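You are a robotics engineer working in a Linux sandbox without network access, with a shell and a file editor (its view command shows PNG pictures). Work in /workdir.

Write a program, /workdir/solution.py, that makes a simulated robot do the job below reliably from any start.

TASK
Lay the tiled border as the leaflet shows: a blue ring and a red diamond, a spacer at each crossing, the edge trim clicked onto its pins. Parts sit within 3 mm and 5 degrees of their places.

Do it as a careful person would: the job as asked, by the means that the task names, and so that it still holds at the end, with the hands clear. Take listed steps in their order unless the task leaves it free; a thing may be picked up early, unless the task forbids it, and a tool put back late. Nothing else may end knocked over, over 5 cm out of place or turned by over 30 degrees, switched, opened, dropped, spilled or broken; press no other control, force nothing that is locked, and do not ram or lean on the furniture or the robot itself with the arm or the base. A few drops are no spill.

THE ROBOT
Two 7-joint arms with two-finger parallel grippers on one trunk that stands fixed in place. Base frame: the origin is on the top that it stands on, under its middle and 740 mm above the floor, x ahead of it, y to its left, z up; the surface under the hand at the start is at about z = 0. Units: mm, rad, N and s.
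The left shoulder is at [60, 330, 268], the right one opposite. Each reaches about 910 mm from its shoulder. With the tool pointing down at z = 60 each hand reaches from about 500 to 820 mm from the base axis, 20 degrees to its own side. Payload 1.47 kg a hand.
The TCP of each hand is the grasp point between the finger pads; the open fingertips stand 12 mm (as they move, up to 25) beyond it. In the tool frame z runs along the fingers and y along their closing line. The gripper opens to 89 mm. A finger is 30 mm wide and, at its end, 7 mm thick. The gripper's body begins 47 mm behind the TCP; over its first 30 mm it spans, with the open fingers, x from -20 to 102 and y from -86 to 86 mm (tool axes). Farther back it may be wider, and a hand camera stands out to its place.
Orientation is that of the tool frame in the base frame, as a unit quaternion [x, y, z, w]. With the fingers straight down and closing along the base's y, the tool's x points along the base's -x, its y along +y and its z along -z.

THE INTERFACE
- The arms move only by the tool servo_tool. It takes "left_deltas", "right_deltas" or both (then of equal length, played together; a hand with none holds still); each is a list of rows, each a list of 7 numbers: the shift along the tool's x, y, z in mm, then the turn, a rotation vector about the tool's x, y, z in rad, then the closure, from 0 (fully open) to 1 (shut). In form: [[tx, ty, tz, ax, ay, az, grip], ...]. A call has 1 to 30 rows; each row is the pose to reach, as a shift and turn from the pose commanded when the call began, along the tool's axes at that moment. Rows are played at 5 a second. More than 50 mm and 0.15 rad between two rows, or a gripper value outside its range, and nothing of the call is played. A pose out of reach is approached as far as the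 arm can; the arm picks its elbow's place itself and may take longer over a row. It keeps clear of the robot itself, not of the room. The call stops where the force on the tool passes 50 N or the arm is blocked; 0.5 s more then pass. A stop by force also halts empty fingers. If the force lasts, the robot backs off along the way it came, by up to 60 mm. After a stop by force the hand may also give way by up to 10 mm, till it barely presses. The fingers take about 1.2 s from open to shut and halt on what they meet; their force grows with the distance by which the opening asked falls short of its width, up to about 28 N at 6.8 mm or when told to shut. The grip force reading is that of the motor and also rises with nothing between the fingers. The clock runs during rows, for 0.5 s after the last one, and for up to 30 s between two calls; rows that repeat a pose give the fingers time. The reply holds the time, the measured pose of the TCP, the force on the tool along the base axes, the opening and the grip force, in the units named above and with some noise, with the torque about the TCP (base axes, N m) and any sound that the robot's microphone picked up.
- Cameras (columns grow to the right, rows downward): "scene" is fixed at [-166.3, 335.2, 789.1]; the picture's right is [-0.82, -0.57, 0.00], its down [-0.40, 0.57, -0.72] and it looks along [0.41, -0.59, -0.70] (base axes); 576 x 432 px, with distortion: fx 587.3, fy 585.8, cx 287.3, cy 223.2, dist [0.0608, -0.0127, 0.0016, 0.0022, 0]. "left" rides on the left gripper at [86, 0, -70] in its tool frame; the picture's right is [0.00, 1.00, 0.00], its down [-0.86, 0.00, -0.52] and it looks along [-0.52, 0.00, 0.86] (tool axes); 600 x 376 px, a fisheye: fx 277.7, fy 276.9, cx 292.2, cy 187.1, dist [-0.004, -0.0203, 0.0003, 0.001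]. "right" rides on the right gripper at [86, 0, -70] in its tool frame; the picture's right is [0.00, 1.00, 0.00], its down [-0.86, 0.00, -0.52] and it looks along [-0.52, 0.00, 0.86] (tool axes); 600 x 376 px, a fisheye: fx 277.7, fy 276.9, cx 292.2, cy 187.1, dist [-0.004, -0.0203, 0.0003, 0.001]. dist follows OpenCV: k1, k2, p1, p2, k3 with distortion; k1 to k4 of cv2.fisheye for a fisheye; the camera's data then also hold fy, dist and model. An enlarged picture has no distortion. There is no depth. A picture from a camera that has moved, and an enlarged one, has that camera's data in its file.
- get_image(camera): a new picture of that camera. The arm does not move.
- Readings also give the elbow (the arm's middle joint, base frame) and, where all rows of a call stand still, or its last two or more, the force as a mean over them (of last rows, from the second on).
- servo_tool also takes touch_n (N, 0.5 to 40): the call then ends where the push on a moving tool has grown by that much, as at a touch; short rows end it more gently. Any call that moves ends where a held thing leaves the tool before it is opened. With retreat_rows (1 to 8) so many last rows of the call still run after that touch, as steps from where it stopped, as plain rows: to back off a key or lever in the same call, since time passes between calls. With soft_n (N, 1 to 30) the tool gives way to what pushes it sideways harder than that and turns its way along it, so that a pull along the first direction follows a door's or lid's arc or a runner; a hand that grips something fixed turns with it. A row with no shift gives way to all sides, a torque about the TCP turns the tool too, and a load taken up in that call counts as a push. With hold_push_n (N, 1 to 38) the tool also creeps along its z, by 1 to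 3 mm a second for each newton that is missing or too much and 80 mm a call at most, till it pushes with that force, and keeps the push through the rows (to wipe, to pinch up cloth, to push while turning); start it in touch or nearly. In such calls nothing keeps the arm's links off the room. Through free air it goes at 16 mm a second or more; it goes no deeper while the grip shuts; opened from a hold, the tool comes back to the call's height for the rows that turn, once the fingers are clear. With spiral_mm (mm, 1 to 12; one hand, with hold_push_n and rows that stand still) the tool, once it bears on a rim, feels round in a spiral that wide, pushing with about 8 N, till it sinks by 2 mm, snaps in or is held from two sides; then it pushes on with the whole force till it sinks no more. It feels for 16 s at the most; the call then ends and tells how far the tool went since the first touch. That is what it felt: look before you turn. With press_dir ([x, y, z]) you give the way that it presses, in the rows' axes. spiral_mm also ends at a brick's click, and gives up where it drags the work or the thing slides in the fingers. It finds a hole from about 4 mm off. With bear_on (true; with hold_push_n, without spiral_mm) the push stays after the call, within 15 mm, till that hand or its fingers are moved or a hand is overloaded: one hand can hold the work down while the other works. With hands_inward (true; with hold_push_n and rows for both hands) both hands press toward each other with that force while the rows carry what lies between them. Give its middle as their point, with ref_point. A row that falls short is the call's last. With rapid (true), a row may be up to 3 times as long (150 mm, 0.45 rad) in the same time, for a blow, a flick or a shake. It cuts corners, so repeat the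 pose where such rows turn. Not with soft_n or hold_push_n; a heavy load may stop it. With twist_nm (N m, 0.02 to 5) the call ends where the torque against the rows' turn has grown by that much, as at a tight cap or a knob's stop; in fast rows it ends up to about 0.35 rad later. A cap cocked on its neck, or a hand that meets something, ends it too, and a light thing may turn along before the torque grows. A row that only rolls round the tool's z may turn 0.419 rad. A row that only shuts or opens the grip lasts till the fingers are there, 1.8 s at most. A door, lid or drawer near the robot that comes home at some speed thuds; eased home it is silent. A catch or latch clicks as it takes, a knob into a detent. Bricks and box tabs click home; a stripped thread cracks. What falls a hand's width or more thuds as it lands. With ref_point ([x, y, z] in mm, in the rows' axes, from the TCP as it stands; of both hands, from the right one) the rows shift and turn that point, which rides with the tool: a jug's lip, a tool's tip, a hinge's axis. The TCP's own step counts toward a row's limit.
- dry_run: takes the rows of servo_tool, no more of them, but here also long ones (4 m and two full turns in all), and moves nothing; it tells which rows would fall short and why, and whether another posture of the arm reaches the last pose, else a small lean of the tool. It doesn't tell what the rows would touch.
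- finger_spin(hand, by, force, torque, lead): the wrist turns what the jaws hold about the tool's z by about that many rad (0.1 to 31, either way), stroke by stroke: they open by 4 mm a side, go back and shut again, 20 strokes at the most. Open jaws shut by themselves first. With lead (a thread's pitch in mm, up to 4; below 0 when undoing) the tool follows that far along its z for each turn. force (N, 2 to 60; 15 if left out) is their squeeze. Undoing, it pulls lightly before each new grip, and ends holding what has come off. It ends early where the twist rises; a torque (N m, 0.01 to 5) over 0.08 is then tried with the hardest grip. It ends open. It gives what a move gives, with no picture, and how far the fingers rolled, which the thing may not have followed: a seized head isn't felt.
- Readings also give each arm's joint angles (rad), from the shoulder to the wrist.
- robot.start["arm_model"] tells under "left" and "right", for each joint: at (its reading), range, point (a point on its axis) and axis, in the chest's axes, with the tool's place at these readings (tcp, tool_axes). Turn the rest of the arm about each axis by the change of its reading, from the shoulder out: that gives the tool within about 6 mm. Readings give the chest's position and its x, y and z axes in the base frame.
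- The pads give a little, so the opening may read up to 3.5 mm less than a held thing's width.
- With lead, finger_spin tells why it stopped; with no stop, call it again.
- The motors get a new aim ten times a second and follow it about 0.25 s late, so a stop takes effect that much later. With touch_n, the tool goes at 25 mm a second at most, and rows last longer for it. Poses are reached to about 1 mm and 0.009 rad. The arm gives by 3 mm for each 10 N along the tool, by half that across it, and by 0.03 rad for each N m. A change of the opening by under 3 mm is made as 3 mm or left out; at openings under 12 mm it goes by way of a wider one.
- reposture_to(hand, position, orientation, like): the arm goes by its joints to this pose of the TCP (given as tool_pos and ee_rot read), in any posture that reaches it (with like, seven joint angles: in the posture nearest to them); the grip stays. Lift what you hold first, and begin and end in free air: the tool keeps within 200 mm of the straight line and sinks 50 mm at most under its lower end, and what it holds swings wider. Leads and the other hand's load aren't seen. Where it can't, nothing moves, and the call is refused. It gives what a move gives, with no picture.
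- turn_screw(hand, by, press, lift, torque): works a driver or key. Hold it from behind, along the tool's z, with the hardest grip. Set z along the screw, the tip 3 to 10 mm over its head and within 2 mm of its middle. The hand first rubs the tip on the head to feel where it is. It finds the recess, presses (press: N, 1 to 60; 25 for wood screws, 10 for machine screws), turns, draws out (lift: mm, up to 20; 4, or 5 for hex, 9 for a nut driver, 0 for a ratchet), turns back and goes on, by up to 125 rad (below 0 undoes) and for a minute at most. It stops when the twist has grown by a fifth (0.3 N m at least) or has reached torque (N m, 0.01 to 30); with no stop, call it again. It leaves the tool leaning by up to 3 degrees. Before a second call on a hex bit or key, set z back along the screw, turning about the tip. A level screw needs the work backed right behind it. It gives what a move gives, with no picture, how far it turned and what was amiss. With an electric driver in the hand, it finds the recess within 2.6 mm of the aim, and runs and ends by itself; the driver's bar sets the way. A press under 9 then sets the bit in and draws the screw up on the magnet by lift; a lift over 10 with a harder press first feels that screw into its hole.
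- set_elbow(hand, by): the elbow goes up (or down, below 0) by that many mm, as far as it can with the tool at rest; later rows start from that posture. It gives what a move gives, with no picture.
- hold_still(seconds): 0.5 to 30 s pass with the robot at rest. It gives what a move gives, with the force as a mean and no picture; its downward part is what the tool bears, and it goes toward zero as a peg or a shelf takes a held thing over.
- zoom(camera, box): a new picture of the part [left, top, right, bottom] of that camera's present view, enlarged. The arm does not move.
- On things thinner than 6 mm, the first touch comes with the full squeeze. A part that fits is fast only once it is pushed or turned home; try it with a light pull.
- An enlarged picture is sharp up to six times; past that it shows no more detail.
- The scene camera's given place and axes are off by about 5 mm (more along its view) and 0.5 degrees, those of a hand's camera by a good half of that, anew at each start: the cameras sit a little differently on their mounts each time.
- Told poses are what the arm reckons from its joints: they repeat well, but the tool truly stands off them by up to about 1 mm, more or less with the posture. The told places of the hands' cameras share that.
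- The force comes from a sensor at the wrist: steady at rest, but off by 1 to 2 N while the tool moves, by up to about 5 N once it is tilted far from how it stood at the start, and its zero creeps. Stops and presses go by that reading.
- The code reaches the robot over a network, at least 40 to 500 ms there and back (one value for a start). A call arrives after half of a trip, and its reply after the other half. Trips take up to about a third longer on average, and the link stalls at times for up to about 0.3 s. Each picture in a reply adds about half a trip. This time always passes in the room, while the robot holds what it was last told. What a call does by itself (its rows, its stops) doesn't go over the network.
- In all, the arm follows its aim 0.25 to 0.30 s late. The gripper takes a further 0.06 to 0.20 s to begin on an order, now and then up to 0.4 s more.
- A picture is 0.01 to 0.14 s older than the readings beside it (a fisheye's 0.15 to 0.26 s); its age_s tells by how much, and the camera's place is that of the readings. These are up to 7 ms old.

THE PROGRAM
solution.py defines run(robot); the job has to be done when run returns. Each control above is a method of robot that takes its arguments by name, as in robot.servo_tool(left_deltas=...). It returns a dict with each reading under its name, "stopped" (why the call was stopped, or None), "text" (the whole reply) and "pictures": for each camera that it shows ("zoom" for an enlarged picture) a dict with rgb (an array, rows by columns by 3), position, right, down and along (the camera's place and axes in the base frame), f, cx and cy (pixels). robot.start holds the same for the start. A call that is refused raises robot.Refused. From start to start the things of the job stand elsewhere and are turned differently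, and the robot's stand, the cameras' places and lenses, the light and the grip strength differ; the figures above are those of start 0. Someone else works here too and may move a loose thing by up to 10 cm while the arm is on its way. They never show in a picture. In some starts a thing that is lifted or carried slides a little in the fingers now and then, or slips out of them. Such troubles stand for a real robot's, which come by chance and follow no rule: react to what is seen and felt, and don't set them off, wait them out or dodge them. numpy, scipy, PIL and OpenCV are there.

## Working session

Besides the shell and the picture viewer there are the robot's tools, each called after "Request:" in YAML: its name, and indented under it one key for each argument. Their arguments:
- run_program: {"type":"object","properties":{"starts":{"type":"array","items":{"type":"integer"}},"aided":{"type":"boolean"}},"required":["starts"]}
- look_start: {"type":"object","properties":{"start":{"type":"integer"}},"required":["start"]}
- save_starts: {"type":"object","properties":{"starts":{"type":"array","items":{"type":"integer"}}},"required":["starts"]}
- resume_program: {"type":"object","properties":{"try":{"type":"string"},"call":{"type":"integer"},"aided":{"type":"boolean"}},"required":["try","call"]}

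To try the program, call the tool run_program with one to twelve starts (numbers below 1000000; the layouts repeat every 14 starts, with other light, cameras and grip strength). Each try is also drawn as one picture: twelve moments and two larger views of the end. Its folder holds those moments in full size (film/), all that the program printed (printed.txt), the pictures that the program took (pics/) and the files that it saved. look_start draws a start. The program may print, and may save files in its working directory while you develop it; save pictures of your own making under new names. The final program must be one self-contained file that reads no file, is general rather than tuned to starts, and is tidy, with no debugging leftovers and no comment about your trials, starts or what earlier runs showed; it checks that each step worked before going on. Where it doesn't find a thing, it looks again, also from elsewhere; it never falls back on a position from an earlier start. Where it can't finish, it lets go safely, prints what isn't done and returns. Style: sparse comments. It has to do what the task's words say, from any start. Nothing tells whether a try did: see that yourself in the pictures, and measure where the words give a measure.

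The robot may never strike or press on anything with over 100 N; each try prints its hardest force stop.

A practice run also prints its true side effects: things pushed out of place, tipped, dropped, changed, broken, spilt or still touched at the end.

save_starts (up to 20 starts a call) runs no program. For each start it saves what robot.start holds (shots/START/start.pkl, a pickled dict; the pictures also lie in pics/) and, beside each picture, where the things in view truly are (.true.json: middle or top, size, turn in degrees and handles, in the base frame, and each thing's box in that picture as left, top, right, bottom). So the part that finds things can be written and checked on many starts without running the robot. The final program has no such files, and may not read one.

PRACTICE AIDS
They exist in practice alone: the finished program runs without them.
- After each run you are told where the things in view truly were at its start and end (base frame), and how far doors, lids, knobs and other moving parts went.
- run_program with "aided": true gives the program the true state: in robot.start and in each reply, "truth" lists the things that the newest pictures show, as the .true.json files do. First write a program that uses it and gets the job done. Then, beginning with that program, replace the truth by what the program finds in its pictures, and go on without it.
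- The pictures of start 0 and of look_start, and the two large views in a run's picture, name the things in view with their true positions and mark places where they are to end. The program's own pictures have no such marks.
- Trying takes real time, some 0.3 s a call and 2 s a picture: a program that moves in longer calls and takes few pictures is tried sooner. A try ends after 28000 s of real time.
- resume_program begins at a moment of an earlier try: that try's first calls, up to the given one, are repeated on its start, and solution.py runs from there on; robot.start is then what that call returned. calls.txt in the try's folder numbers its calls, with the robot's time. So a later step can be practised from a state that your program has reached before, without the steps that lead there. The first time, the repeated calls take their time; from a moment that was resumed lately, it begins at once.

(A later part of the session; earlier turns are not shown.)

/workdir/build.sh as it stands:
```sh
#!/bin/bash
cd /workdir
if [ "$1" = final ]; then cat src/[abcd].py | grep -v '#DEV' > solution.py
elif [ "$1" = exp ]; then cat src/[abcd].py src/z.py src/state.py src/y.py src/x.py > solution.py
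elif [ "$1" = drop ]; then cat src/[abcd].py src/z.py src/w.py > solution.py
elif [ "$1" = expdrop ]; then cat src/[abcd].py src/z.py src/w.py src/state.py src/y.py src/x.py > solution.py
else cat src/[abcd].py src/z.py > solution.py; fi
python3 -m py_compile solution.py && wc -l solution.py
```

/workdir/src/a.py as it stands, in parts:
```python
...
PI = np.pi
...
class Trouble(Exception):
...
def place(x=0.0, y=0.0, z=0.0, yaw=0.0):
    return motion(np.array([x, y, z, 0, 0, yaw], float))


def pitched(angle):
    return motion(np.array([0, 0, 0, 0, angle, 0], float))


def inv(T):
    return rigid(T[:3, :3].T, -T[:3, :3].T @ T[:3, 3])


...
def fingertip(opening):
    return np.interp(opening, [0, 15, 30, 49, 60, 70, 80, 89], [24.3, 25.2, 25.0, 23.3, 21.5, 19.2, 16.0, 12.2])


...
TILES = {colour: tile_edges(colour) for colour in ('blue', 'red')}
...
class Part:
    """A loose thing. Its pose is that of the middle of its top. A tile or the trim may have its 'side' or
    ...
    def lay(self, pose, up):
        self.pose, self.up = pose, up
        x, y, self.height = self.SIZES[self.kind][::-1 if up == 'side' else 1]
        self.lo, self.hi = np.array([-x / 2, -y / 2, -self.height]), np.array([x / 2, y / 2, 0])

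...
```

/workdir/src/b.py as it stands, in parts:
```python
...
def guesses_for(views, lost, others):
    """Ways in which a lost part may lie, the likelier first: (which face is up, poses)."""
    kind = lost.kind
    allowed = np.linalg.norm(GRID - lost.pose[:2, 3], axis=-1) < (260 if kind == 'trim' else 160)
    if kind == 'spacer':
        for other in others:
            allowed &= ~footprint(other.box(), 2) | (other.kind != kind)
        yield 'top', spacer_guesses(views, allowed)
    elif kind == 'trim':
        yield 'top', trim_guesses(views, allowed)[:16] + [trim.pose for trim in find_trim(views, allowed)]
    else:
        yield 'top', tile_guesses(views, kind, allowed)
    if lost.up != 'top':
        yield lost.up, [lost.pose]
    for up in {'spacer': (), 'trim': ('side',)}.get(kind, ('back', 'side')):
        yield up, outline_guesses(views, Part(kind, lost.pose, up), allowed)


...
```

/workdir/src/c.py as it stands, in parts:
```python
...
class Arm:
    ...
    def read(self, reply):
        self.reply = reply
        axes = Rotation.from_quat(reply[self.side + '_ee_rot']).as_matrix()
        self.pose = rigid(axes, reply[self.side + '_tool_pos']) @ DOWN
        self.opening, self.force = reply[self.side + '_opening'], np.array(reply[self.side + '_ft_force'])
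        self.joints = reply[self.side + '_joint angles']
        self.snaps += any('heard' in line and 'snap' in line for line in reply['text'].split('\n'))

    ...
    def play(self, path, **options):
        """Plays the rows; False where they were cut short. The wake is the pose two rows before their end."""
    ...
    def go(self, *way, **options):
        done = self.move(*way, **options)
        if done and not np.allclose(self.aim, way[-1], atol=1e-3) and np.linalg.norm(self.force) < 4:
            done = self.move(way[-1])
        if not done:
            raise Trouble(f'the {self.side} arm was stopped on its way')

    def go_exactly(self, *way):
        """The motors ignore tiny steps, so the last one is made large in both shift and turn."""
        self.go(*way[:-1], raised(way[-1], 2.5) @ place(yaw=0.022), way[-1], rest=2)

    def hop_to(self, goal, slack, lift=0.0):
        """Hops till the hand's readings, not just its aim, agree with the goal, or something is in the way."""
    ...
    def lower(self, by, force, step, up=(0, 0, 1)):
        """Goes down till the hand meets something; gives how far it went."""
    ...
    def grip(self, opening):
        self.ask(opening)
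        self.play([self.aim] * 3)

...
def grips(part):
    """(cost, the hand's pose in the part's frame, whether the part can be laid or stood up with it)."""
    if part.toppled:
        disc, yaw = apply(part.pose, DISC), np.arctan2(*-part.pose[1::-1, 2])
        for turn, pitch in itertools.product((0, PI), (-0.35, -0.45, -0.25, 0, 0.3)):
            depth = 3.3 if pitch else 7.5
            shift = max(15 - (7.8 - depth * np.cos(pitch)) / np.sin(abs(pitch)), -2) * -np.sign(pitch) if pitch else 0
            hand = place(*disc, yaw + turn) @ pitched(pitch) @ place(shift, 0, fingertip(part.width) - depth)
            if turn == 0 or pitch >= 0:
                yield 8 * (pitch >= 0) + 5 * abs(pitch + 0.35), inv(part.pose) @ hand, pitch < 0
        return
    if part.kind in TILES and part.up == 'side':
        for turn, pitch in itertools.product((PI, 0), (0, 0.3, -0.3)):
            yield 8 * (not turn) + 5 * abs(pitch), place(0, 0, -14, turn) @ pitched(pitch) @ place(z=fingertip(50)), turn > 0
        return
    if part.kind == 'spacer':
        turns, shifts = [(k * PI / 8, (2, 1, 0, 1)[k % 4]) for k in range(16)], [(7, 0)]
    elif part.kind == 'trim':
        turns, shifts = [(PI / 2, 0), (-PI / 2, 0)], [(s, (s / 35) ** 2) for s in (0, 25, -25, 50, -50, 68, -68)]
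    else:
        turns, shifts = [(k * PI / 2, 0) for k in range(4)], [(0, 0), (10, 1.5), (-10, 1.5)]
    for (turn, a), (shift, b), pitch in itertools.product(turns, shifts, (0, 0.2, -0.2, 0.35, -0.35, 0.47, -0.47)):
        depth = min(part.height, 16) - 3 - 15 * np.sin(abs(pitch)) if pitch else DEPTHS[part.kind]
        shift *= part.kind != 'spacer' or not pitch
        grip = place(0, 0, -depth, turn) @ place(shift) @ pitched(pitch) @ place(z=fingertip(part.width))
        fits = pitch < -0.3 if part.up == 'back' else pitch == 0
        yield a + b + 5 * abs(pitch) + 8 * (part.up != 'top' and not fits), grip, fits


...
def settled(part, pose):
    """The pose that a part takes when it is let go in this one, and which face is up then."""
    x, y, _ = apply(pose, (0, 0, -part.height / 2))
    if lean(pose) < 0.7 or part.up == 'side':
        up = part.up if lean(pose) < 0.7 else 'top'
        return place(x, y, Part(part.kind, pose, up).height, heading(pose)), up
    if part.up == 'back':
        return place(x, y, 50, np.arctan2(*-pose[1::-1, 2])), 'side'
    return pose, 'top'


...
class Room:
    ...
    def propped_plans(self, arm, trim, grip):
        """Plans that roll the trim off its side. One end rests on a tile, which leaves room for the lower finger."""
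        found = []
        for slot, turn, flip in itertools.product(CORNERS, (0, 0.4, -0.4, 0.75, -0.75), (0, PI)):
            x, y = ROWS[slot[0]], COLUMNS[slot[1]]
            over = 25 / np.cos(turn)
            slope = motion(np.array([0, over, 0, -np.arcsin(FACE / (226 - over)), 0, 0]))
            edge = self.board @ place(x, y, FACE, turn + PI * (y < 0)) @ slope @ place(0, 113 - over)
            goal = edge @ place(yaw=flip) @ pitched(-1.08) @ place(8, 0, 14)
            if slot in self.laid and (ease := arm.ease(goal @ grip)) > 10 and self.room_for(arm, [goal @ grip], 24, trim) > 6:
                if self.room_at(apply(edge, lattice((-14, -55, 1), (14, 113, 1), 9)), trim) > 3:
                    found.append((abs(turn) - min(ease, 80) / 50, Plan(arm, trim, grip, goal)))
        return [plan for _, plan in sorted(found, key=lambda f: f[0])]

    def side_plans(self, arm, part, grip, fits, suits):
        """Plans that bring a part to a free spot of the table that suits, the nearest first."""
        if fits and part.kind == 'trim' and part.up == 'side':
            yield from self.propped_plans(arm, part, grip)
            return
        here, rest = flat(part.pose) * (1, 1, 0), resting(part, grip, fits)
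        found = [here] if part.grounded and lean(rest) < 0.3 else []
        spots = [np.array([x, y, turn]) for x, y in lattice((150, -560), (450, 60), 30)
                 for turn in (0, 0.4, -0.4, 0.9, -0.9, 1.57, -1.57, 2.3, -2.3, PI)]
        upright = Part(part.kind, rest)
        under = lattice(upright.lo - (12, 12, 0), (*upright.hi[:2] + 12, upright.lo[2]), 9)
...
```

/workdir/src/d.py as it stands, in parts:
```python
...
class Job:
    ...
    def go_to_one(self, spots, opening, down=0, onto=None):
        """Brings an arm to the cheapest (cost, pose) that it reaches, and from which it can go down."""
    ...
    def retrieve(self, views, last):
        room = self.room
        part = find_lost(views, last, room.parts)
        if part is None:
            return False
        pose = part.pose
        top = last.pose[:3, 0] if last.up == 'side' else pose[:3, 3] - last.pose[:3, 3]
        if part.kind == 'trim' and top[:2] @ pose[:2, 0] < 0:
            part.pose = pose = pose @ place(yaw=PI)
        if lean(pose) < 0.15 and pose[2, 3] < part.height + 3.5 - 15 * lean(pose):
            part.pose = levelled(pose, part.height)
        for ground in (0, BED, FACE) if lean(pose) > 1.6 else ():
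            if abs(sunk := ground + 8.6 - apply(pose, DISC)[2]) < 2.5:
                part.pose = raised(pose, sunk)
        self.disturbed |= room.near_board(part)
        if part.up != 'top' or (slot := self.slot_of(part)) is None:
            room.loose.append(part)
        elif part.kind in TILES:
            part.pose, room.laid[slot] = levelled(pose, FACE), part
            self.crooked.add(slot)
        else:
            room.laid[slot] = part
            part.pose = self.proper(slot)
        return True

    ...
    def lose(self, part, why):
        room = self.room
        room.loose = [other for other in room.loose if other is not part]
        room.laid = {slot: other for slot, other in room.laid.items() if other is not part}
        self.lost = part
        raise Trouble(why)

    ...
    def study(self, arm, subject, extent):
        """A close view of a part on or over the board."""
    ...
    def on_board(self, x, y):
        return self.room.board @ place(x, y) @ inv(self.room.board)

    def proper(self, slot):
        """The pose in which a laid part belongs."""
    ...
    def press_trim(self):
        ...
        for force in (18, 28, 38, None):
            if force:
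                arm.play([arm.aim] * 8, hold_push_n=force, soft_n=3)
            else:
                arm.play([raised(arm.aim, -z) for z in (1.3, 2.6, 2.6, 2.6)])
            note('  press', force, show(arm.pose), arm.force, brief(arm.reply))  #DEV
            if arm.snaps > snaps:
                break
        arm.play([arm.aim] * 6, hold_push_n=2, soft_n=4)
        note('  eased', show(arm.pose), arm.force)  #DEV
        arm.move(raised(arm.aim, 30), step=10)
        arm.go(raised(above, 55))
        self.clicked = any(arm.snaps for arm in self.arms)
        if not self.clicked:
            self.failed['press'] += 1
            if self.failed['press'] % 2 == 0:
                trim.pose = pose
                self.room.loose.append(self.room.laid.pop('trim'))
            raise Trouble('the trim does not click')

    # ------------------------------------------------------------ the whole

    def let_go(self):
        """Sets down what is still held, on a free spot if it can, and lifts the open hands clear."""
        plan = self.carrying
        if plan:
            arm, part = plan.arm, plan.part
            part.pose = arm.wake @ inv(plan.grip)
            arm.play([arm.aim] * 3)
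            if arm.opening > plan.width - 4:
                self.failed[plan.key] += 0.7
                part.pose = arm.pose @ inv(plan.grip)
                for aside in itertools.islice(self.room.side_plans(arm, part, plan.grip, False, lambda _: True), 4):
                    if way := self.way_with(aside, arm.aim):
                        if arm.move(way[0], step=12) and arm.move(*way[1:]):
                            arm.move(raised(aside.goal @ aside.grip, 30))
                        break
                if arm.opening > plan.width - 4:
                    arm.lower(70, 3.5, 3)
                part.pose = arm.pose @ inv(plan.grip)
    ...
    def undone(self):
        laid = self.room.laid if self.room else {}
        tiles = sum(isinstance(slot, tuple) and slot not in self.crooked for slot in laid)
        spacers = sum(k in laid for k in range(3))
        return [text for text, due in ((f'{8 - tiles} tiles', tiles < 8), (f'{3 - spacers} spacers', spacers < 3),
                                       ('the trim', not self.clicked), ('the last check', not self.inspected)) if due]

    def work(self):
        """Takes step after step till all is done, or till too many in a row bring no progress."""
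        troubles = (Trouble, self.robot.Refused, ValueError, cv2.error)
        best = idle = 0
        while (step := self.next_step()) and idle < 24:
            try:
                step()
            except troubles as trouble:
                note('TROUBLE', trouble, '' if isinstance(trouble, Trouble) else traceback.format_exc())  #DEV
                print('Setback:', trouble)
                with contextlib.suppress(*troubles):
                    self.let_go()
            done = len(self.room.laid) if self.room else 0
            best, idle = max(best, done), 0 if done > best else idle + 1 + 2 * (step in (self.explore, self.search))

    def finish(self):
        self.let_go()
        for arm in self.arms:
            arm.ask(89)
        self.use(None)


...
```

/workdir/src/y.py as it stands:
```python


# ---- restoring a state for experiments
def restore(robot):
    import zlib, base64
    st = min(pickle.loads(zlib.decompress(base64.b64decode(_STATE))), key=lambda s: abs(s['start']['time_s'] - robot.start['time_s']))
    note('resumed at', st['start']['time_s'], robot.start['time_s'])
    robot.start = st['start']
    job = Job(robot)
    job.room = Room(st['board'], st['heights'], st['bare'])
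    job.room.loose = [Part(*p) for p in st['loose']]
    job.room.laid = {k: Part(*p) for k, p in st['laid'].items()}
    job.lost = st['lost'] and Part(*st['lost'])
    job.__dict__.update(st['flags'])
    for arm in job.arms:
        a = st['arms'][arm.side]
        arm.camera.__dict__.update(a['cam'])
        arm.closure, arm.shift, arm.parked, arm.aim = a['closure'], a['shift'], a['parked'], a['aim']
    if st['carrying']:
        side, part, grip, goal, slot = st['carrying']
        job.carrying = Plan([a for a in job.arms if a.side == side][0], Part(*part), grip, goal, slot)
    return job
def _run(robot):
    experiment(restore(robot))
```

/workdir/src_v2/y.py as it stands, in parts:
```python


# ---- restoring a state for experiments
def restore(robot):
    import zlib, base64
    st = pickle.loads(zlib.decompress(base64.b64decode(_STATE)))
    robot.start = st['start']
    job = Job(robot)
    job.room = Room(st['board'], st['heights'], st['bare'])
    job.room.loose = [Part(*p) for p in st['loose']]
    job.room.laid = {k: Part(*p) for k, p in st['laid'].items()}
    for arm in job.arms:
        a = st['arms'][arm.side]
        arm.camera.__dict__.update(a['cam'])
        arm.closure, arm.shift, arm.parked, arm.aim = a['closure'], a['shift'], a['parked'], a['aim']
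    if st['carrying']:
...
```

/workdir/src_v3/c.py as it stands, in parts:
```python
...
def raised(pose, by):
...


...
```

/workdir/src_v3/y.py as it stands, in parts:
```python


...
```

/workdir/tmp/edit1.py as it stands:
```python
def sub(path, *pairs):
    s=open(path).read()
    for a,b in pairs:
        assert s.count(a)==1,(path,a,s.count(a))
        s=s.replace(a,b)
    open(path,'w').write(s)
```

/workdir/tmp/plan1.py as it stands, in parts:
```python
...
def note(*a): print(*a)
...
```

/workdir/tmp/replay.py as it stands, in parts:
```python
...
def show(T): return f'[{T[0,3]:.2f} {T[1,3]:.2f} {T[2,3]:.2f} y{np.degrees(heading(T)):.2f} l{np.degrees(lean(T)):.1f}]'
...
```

```bash
cd /workdir; grep -E "HEARD|TROUBLE" runs/017_start33/log.txt | tail -8 | cut -c1-150
python3 - <<'EOF'
exec(open('/workdir/tmp/edit1.py').read())
sub('src/d.py',("arm.play([arm.aim] * 6, hold_push_n=2, soft_n=4)","arm.play([arm.aim] * 6, hold_push_n=2)"),
("""            self.failed['press'] += 1
            if self.failed['press'] % 2 == 0:
                trim.pose = pose
                self.room.loose.append(self.room.laid.pop('trim'))
            raise Trouble('the trim does not click')
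""","""            self.failed['press'] += 1
            if self.failed['press'] % 2 == 0:
                self.unseat(trim, top < 1)
            raise Trouble('the trim does not click')

    def unseat(self, trim, flush):
        \"\"\"Lifts one end of the trim, past the tiles, onto the top of its pin. A trim that went all the
        way down without a click is upside down, which its looks don't tell.\"\"\"
        seat = self.proper('trim')
        spots = [(0, seat @ place(0, 121.3 * side, fingertip(14) - 6.3 + 45, side * turn))
                 for side in (1, -1) for turn in (PI / 2, -PI / 2)]
        arm = self.go_to_one(spots, 20, 45)
        self.study(arm, trim, (50, 125))
        low = inv(arm.shift) @ raised(arm.aim, -45)
        arm.go_exactly(raised(low, 12))
        arm.hop_to(raised(low, 12), 0.3)
        if arm.lower(12, 4, 2) > 9.5:
            arm.grip(0)
            arm.go(raised(arm.aim, 15), self.on_board(-4.5, 0) @ raised(arm.aim, 15), step=3)
            arm.lower(5, 3, 1.5)
            note('  unseat', show(arm.pose), arm.opening)  #DEV
            arm.grip(20)
        trim.lay(raised(seat, 5), 'back' if flush else 'top')
        self.lose(trim, 'the trim has to be laid anew')
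"""),
("""        top = last.pose[:3, 0] if last.up == 'side' else pose[:3, 3] - last.pose[:3, 3]
        if part.kind == 'trim' and top[:2] @ pose[:2, 0] < 0:
            part.pose = pose = pose @ place(yaw=PI)
""","""        if part.kind == 'trim':
            fall = (pose[:2, 3] - last.pose[:2, 3]) * (1 if last.up == 'top' else -1)
            pose = pose @ place(yaw=PI * (pose[:2, 0] @ (last.pose[:2, 0] if last.up == 'side' else fall) < 0))
            part.lay(pose, 'back' if (last.up, part.up) == ('back', 'top') else part.up)
"""),
("idle < 24","idle < 36"))
sub('src/c.py',("fits = pitch < -0.3 if part.up == 'back' else pitch == 0","fits = pitch < -0.3 if part.kind in TILES and part.up == 'back' else pitch == 0"),
("if fits and part.kind == 'trim' and part.up == 'side':","if fits and part.kind == 'trim' and part.up != 'top':"),
("pitched(-1.08) @ place(8, 0, 14)","pitched(-1.08) @ place(trim.hi[0], 0, trim.height)"),
("Plans that roll the trim off its side. One end rests on a tile, which leaves room for the lower finger.","Plans that roll the trim onto its next face. One end rests on a tile, which leaves room for the lower finger."),
("        return place(x, y, 50, np.arctan2(*-pose[1::-1, 2])), 'side'","        return place(x, y, Part(part.kind, pose, 'side').height, np.arctan2(*-pose[1::-1, 2])), 'side'"))
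sub('src/b.py',("""    if lost.up != 'top':
        yield lost.up, [lost.pose]
""","""    if lost.up == 'side' or lost.up == 'back' and kind in TILES:
        yield lost.up, [lost.pose]
"""))
EOF
grep -n "def settled" -A10 src/c.py
```

```text
116 TROUBLE the right arm was stopped on its way 
134 TROUBLE the right arm was stopped on its way 
176 TROUBLE the right arm was stopped on its way 
247 TROUBLE something lay on the spot 
410   HEARD heard: snap
411 TROUBLE the trim does not click 
249:def settled(part, pose):
250-    """The pose that a part takes when it is let go in this one, and which face is up then."""
251-    x, y, _ = apply(pose, (0, 0, -part.height / 2))
252-    if lean(pose) < 0.7 or part.up == 'side':
253-        up = part.up if lean(pose) < 0.7 else 'top'
254-        return place(x, y, Part(part.kind, pose, up).height, heading(pose)), up
255-    if part.up == 'back':
256-        return place(x, y, Part(part.kind, pose, 'side').height, np.arctan2(*-pose[1::-1, 2])), 'side'
257-    return pose, 'top'
258-
259-
```

```bash
cd /workdir
cat > src/x.py <<'EOF'


def experiment(job):
    step, n = job.next_step, [0]
    def next_step():
        n[0] += 1
        if n[0] == 2:
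            job.room.loose[0].pose = job.room.loose[0].pose @ place(yaw=PI)
        return step() if n[0] < 30 else None
    job.next_step = next_step
    job.let_go()
    job.work()
    job.finish()
    print(job.undone())
EOF
./build.sh exp
```

```text
1977 solution.py
```

Request:
resume_program:
  try: "020_start43"
  call: 775

```text
start 43: the program ran to its end; ended at 1475 s after 298 calls; force stops 0; side effects: none; picture: runs/032_start43/film.png
truly, at the start (base frame, mm): blue cement tile middle [373.0, -44.0, 8.0], turned 1.0 degrees; blue cement tile middle [370.0, -543.0, 8.0], turned -89.0 degrees; blue cement tile middle [288.0, 73.0, 8.0], turned 82.0 degrees; blue cement tile middle [219.0, -443.0, 8.0], turned -177.0 degrees; red cement tile middle [373.0, -466.0, 8.0], turned 86.0 degrees; red cement tile middle [266.0, -6.0, 8.0], turned 176.0 degrees; red cement tile middle [294.0, -430.0, 8.0], turned 1.0 degrees; red cement tile middle [385.0, 53.0, 8.0], turned -94.0 degrees; green cross spacer middle [202.0, -70.0, 13.0], turned -54.0 degrees; green cross spacer middle [107.0, -22.0, 13.0], turned -75.0 degrees; green cross spacer middle [143.0, 91.0, 13.0], turned -64.0 degrees; front edge trim middle [196.0, -228.0, 8.0], turned -90.0 degrees; leaflet middle [533.0, -273.0, 133.0], turned -91.0 degrees; red handwheel middle [360.0, 230.0, 11.0], turned -90.0 degrees; chrome cover dome middle [275.0, 190.0, 12.0], turned -90.0 degrees
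truly, at the end (base frame, mm): blue cement tile middle [332.0, -150.0, 20.0], turned -180.0 degrees; blue cement tile middle [279.0, -150.0, 20.0], turned -90.0 degrees; blue cement tile middle [332.0, -203.0, 20.0], turned 90.0 degrees; blue cement tile middle [279.0, -203.0, 20.0], turned 0.0 degrees; red cement tile middle [279.0, -310.0, 20.0], turned 0.0 degrees; red cement tile middle [332.0, -310.0, 20.0], turned 90.0 degrees; red cement tile middle [332.0, -257.0, 20.0], turned 180.0 degrees; red cement tile middle [279.0, -257.0, 20.0], turned -90.0 degrees; green cross spacer middle [306.0, -284.0, 32.0], turned -90.0 degrees; green cross spacer middle [306.0, -177.0, 32.0], turned -90.0 degrees; green cross spacer middle [306.0, -230.0, 32.0], turned -90.0 degrees; front edge trim middle [244.0, -230.0, 25.0], turned 91.0 degrees; red handwheel middle [360.0, 230.0, 11.0], turned -90.0 degrees; chrome cover dome middle [275.0, 190.0, 12.0], turned -90.0 degrees; blue index button middle [270.0, 275.0, 7.0], turned -90.0 degrees; brass bonnet middle [190.0, 205.0, 29.0], turned -90.0 degrees
Setback: the trim does not click
Setback: the trim has to be laid anew
Setback: a part is out of reach
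Setback: the trim does not lie on its pins
Setback: the trim does not lie on its pins
Setback: the trim does not lie on its pins
Setback: the trim does not lie on its pins
Setback: the trim does not lie on its pins
Setback: the trim does not lie on its pins
['the trim', 'the last check']
```

```bash
cd /workdir; grep -v "slits\|inspect\|study" runs/032*/log.txt | cut -c1-200 | tail -n +8 | head -90
```

```text
 34 plan right trim [242.07 -43.42 31.17 y23.51 l8.0] pick [241.10 -40.87 50.62 y113.51 l8.0] -> None [240.00 30.48 16.00 y23.51 l0.0]
 38   elbow right [ -56.1 -269. ] [10.9, -309.8, 561.0]
 39   spot trim [242.51 -43.28 31.10 y23.42 l8.0] 1.00 moved 0.5
 43   grip 14.1 27.6
 58 plan right trim [240.00 30.48 16.00 y23.51 l0.0] pick [240.00 30.48 35.64 y-66.49 l0.0] -> trim [247.02 -230.62 34.40 y0.18 l0.0]
 61   spot trim [239.17 30.43 16.00 y23.85 l0.0] 1.00 moved 0.8
 65   grip 14.1 27.6
 68   held [-58.07 -0.70 47.97 y0.63 l0.3] 0.89 slid [0.57 0.61 -0.07 y0.19 l0.0]
 72   down, left 1.5 [246.50 -230.00 55.30 y-90.16 l0.3] [-0.5 -0.4  0.7]
 73   wiggle, left 1.3 [246.60 -230.20 55.10 y-90.16 l0.2] [-0.6 -1.8  3.6]
 74   wiggle, left 0.8 [247.00 -230.20 54.60 y-90.00 l0.5] [-4.9 -2.9 10.6]
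 80    moved? [-27.02 80.19 28.00 y-90.24 l0.0] [-26.32 80.05 28.00 y-90.40 l0.0] 0.45 1.00
 80   trim [-0.69 -0.25 1.45 y0.05 l0.0] 0.97
 82   touch -0.1
 83   press 18 [248.00 -230.50 52.30 y-90.00 l0.6] [-0.7  0.7 13.6] 
 84   press 28 [248.10 -230.50 52.20 y-90.00 l0.5] [-1.5 -3.4 26.3] 
 85   press 38 [247.90 -230.50 52.20 y-90.00 l0.7] [-3.5 -1.1 38.2] 
 86   press None [248.00 -230.60 52.20 y-90.00 l0.7] [-6.1 -1.4 46. ] 
 87   cut right [238.40 -234.50 52.40 y-90.00 l0.6] aim [248.00 -230.60 52.20 y-90.00 l0.7] [-1.1, 0.5, 1.0] 
 87   eased [238.40 -234.50 52.40 y-90.00 l0.6] [-1.1  0.5  1. ]
 89 TROUBLE the trim does not click 
 92   trim [-0.93 -0.57 1.46 y0.09 l0.0] 0.98
 94   touch -0.0
 95   press 18 [247.90 -231.00 52.10 y-89.84 l0.5] [-0.8  1.7 14.4] 
 96   press 28 [247.70 -231.00 52.00 y-89.84 l0.6] [-1.  -2.4 27. ] 
 97   press 38 [247.80 -231.00 52.00 y-89.84 l0.7] [-1.7  0.7 36. ] 
 98   press None [247.80 -231.00 52.00 y-89.84 l0.6] [-4.2 -0.5 42.6] 
 99   cut right [238.70 -234.50 52.60 y-89.84 l0.7] aim [247.80 -231.00 52.00 y-89.84 l0.6] [-1.1, -0.4, 1.3] 
 99   eased [238.70 -234.50 52.60 y-89.84 l0.7] [-1.1 -0.4  1.3]
111   unseat [242.70 -109.50 56.50 y-89.84 l0.0] 14.1
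112 TROUBLE the trim has to be laid anew 
120   elbow right [ -86.  -302.9] [-31.9, -255.9, 542.0]
123   lost trim top 16 [245.24 -230.90 31.79 y0.84 l2.6] 0.78
123 TROUBLE a part is out of reach 
124 dry left 4 left hand would fall short: row 1, 2, 3, 4 (row 1: the arm would meet the other arm; short by 67.0 mm and 0.105 rad; another posture of the arm reaches the last pose)
125 dry left 5 left hand would fall short: row 1, 2, 3, 4, 5 (row 1: the arm would meet the other arm; short by 15.0 mm and 0.0 rad; another posture of the arm reaches the last pose)
126 dry left 5 left hand would fall short: row 1, 2, 3, 4, 5 (row 1: the arm would meet the other arm; short by 42.0 mm and 0.0 rad; another posture of the arm reaches the last pose)
127 dry left 6 left hand would fall short: row 1, 2, 3, 4, 5, 6 (row 1: the arm would meet the other arm; short by 42.0 mm and 0.0 rad; another posture of the arm reaches the last pose)
128 dry left 6 left hand would fall short: row 1, 2, 3, 4, 5, 6 (row 1: the arm would meet the other arm; short by 66.0 mm and 0.105 rad; another posture of the arm reaches the last pose)
129 dry left 7 left hand would fall short: row 1, 2, 3, 4, 5, 6, 7 (row 1: the arm would meet the other arm; short by 15.0 mm and 0.0 rad; another posture of the arm reaches the last pose)
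130 dry left 7 left hand would fall short: row 1, 2, 3, 4, 5, 6, 7 (row 1: the arm would meet the other arm; short by 42.0 mm and 0.0 rad; another posture of the arm reaches the last pose)
131 dry left 8 left hand would fall short: row 1, 2, 3, 4, 5, 6, 7, 8 (row 1: the arm would meet the other arm; short by 42.0 mm and 0.0 rad; another posture of the arm reaches the last pose)
151 stock 
159   lost trim top 15 [246.00 -230.54 33.15 y1.03 l2.5] 0.8
170   trim [0.83 0.24 4.25 y-0.20 l2.4] 0.43
170 TROUBLE the trim does not lie on its pins 
181   lost trim top 16 [245.02 -230.84 30.83 y0.80 l2.3] 0.8
193   trim [0.82 0.31 4.19 y-0.15 l2.4] 0.42
193 TROUBLE the trim does not lie on its pins 
204   lost trim top 16 [245.28 -230.77 31.72 y0.78 l2.6] 0.81
216   trim [0.82 0.27 4.15 y-0.20 l2.4] 0.43
216 TROUBLE the trim does not lie on its pins 
227   lost trim top 16 [245.21 -230.70 31.62 y0.83 l2.2] 0.84
239   trim [0.86 0.35 4.21 y-0.19 l2.4] 0.43
239 TROUBLE the trim does not lie on its pins 
250   lost trim top 16 [245.16 -230.67 31.49 y0.85 l2.4] 0.81
262   trim [0.88 0.37 4.19 y-0.20 l2.4] 0.42
262 TROUBLE the trim does not lie on its pins 
273   lost trim top 16 [245.26 -230.73 31.69 y0.67 l2.6] 0.82
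285   trim [0.89 0.35 4.21 y-0.19 l2.4] 0.42
285 TROUBLE the trim does not lie on its pins 
296   lost trim top 16 [245.11 -230.85 32.08 y0.79 l2.0] 0.85
298 END sim [1475.1] real 492 cpu 48 {'servo_tool': (164, 357), 'dry_run': (77, 43), 'zoom': (44, 34), 'get_image': (11, 8), 'set_elbow': (2, 2)}
```

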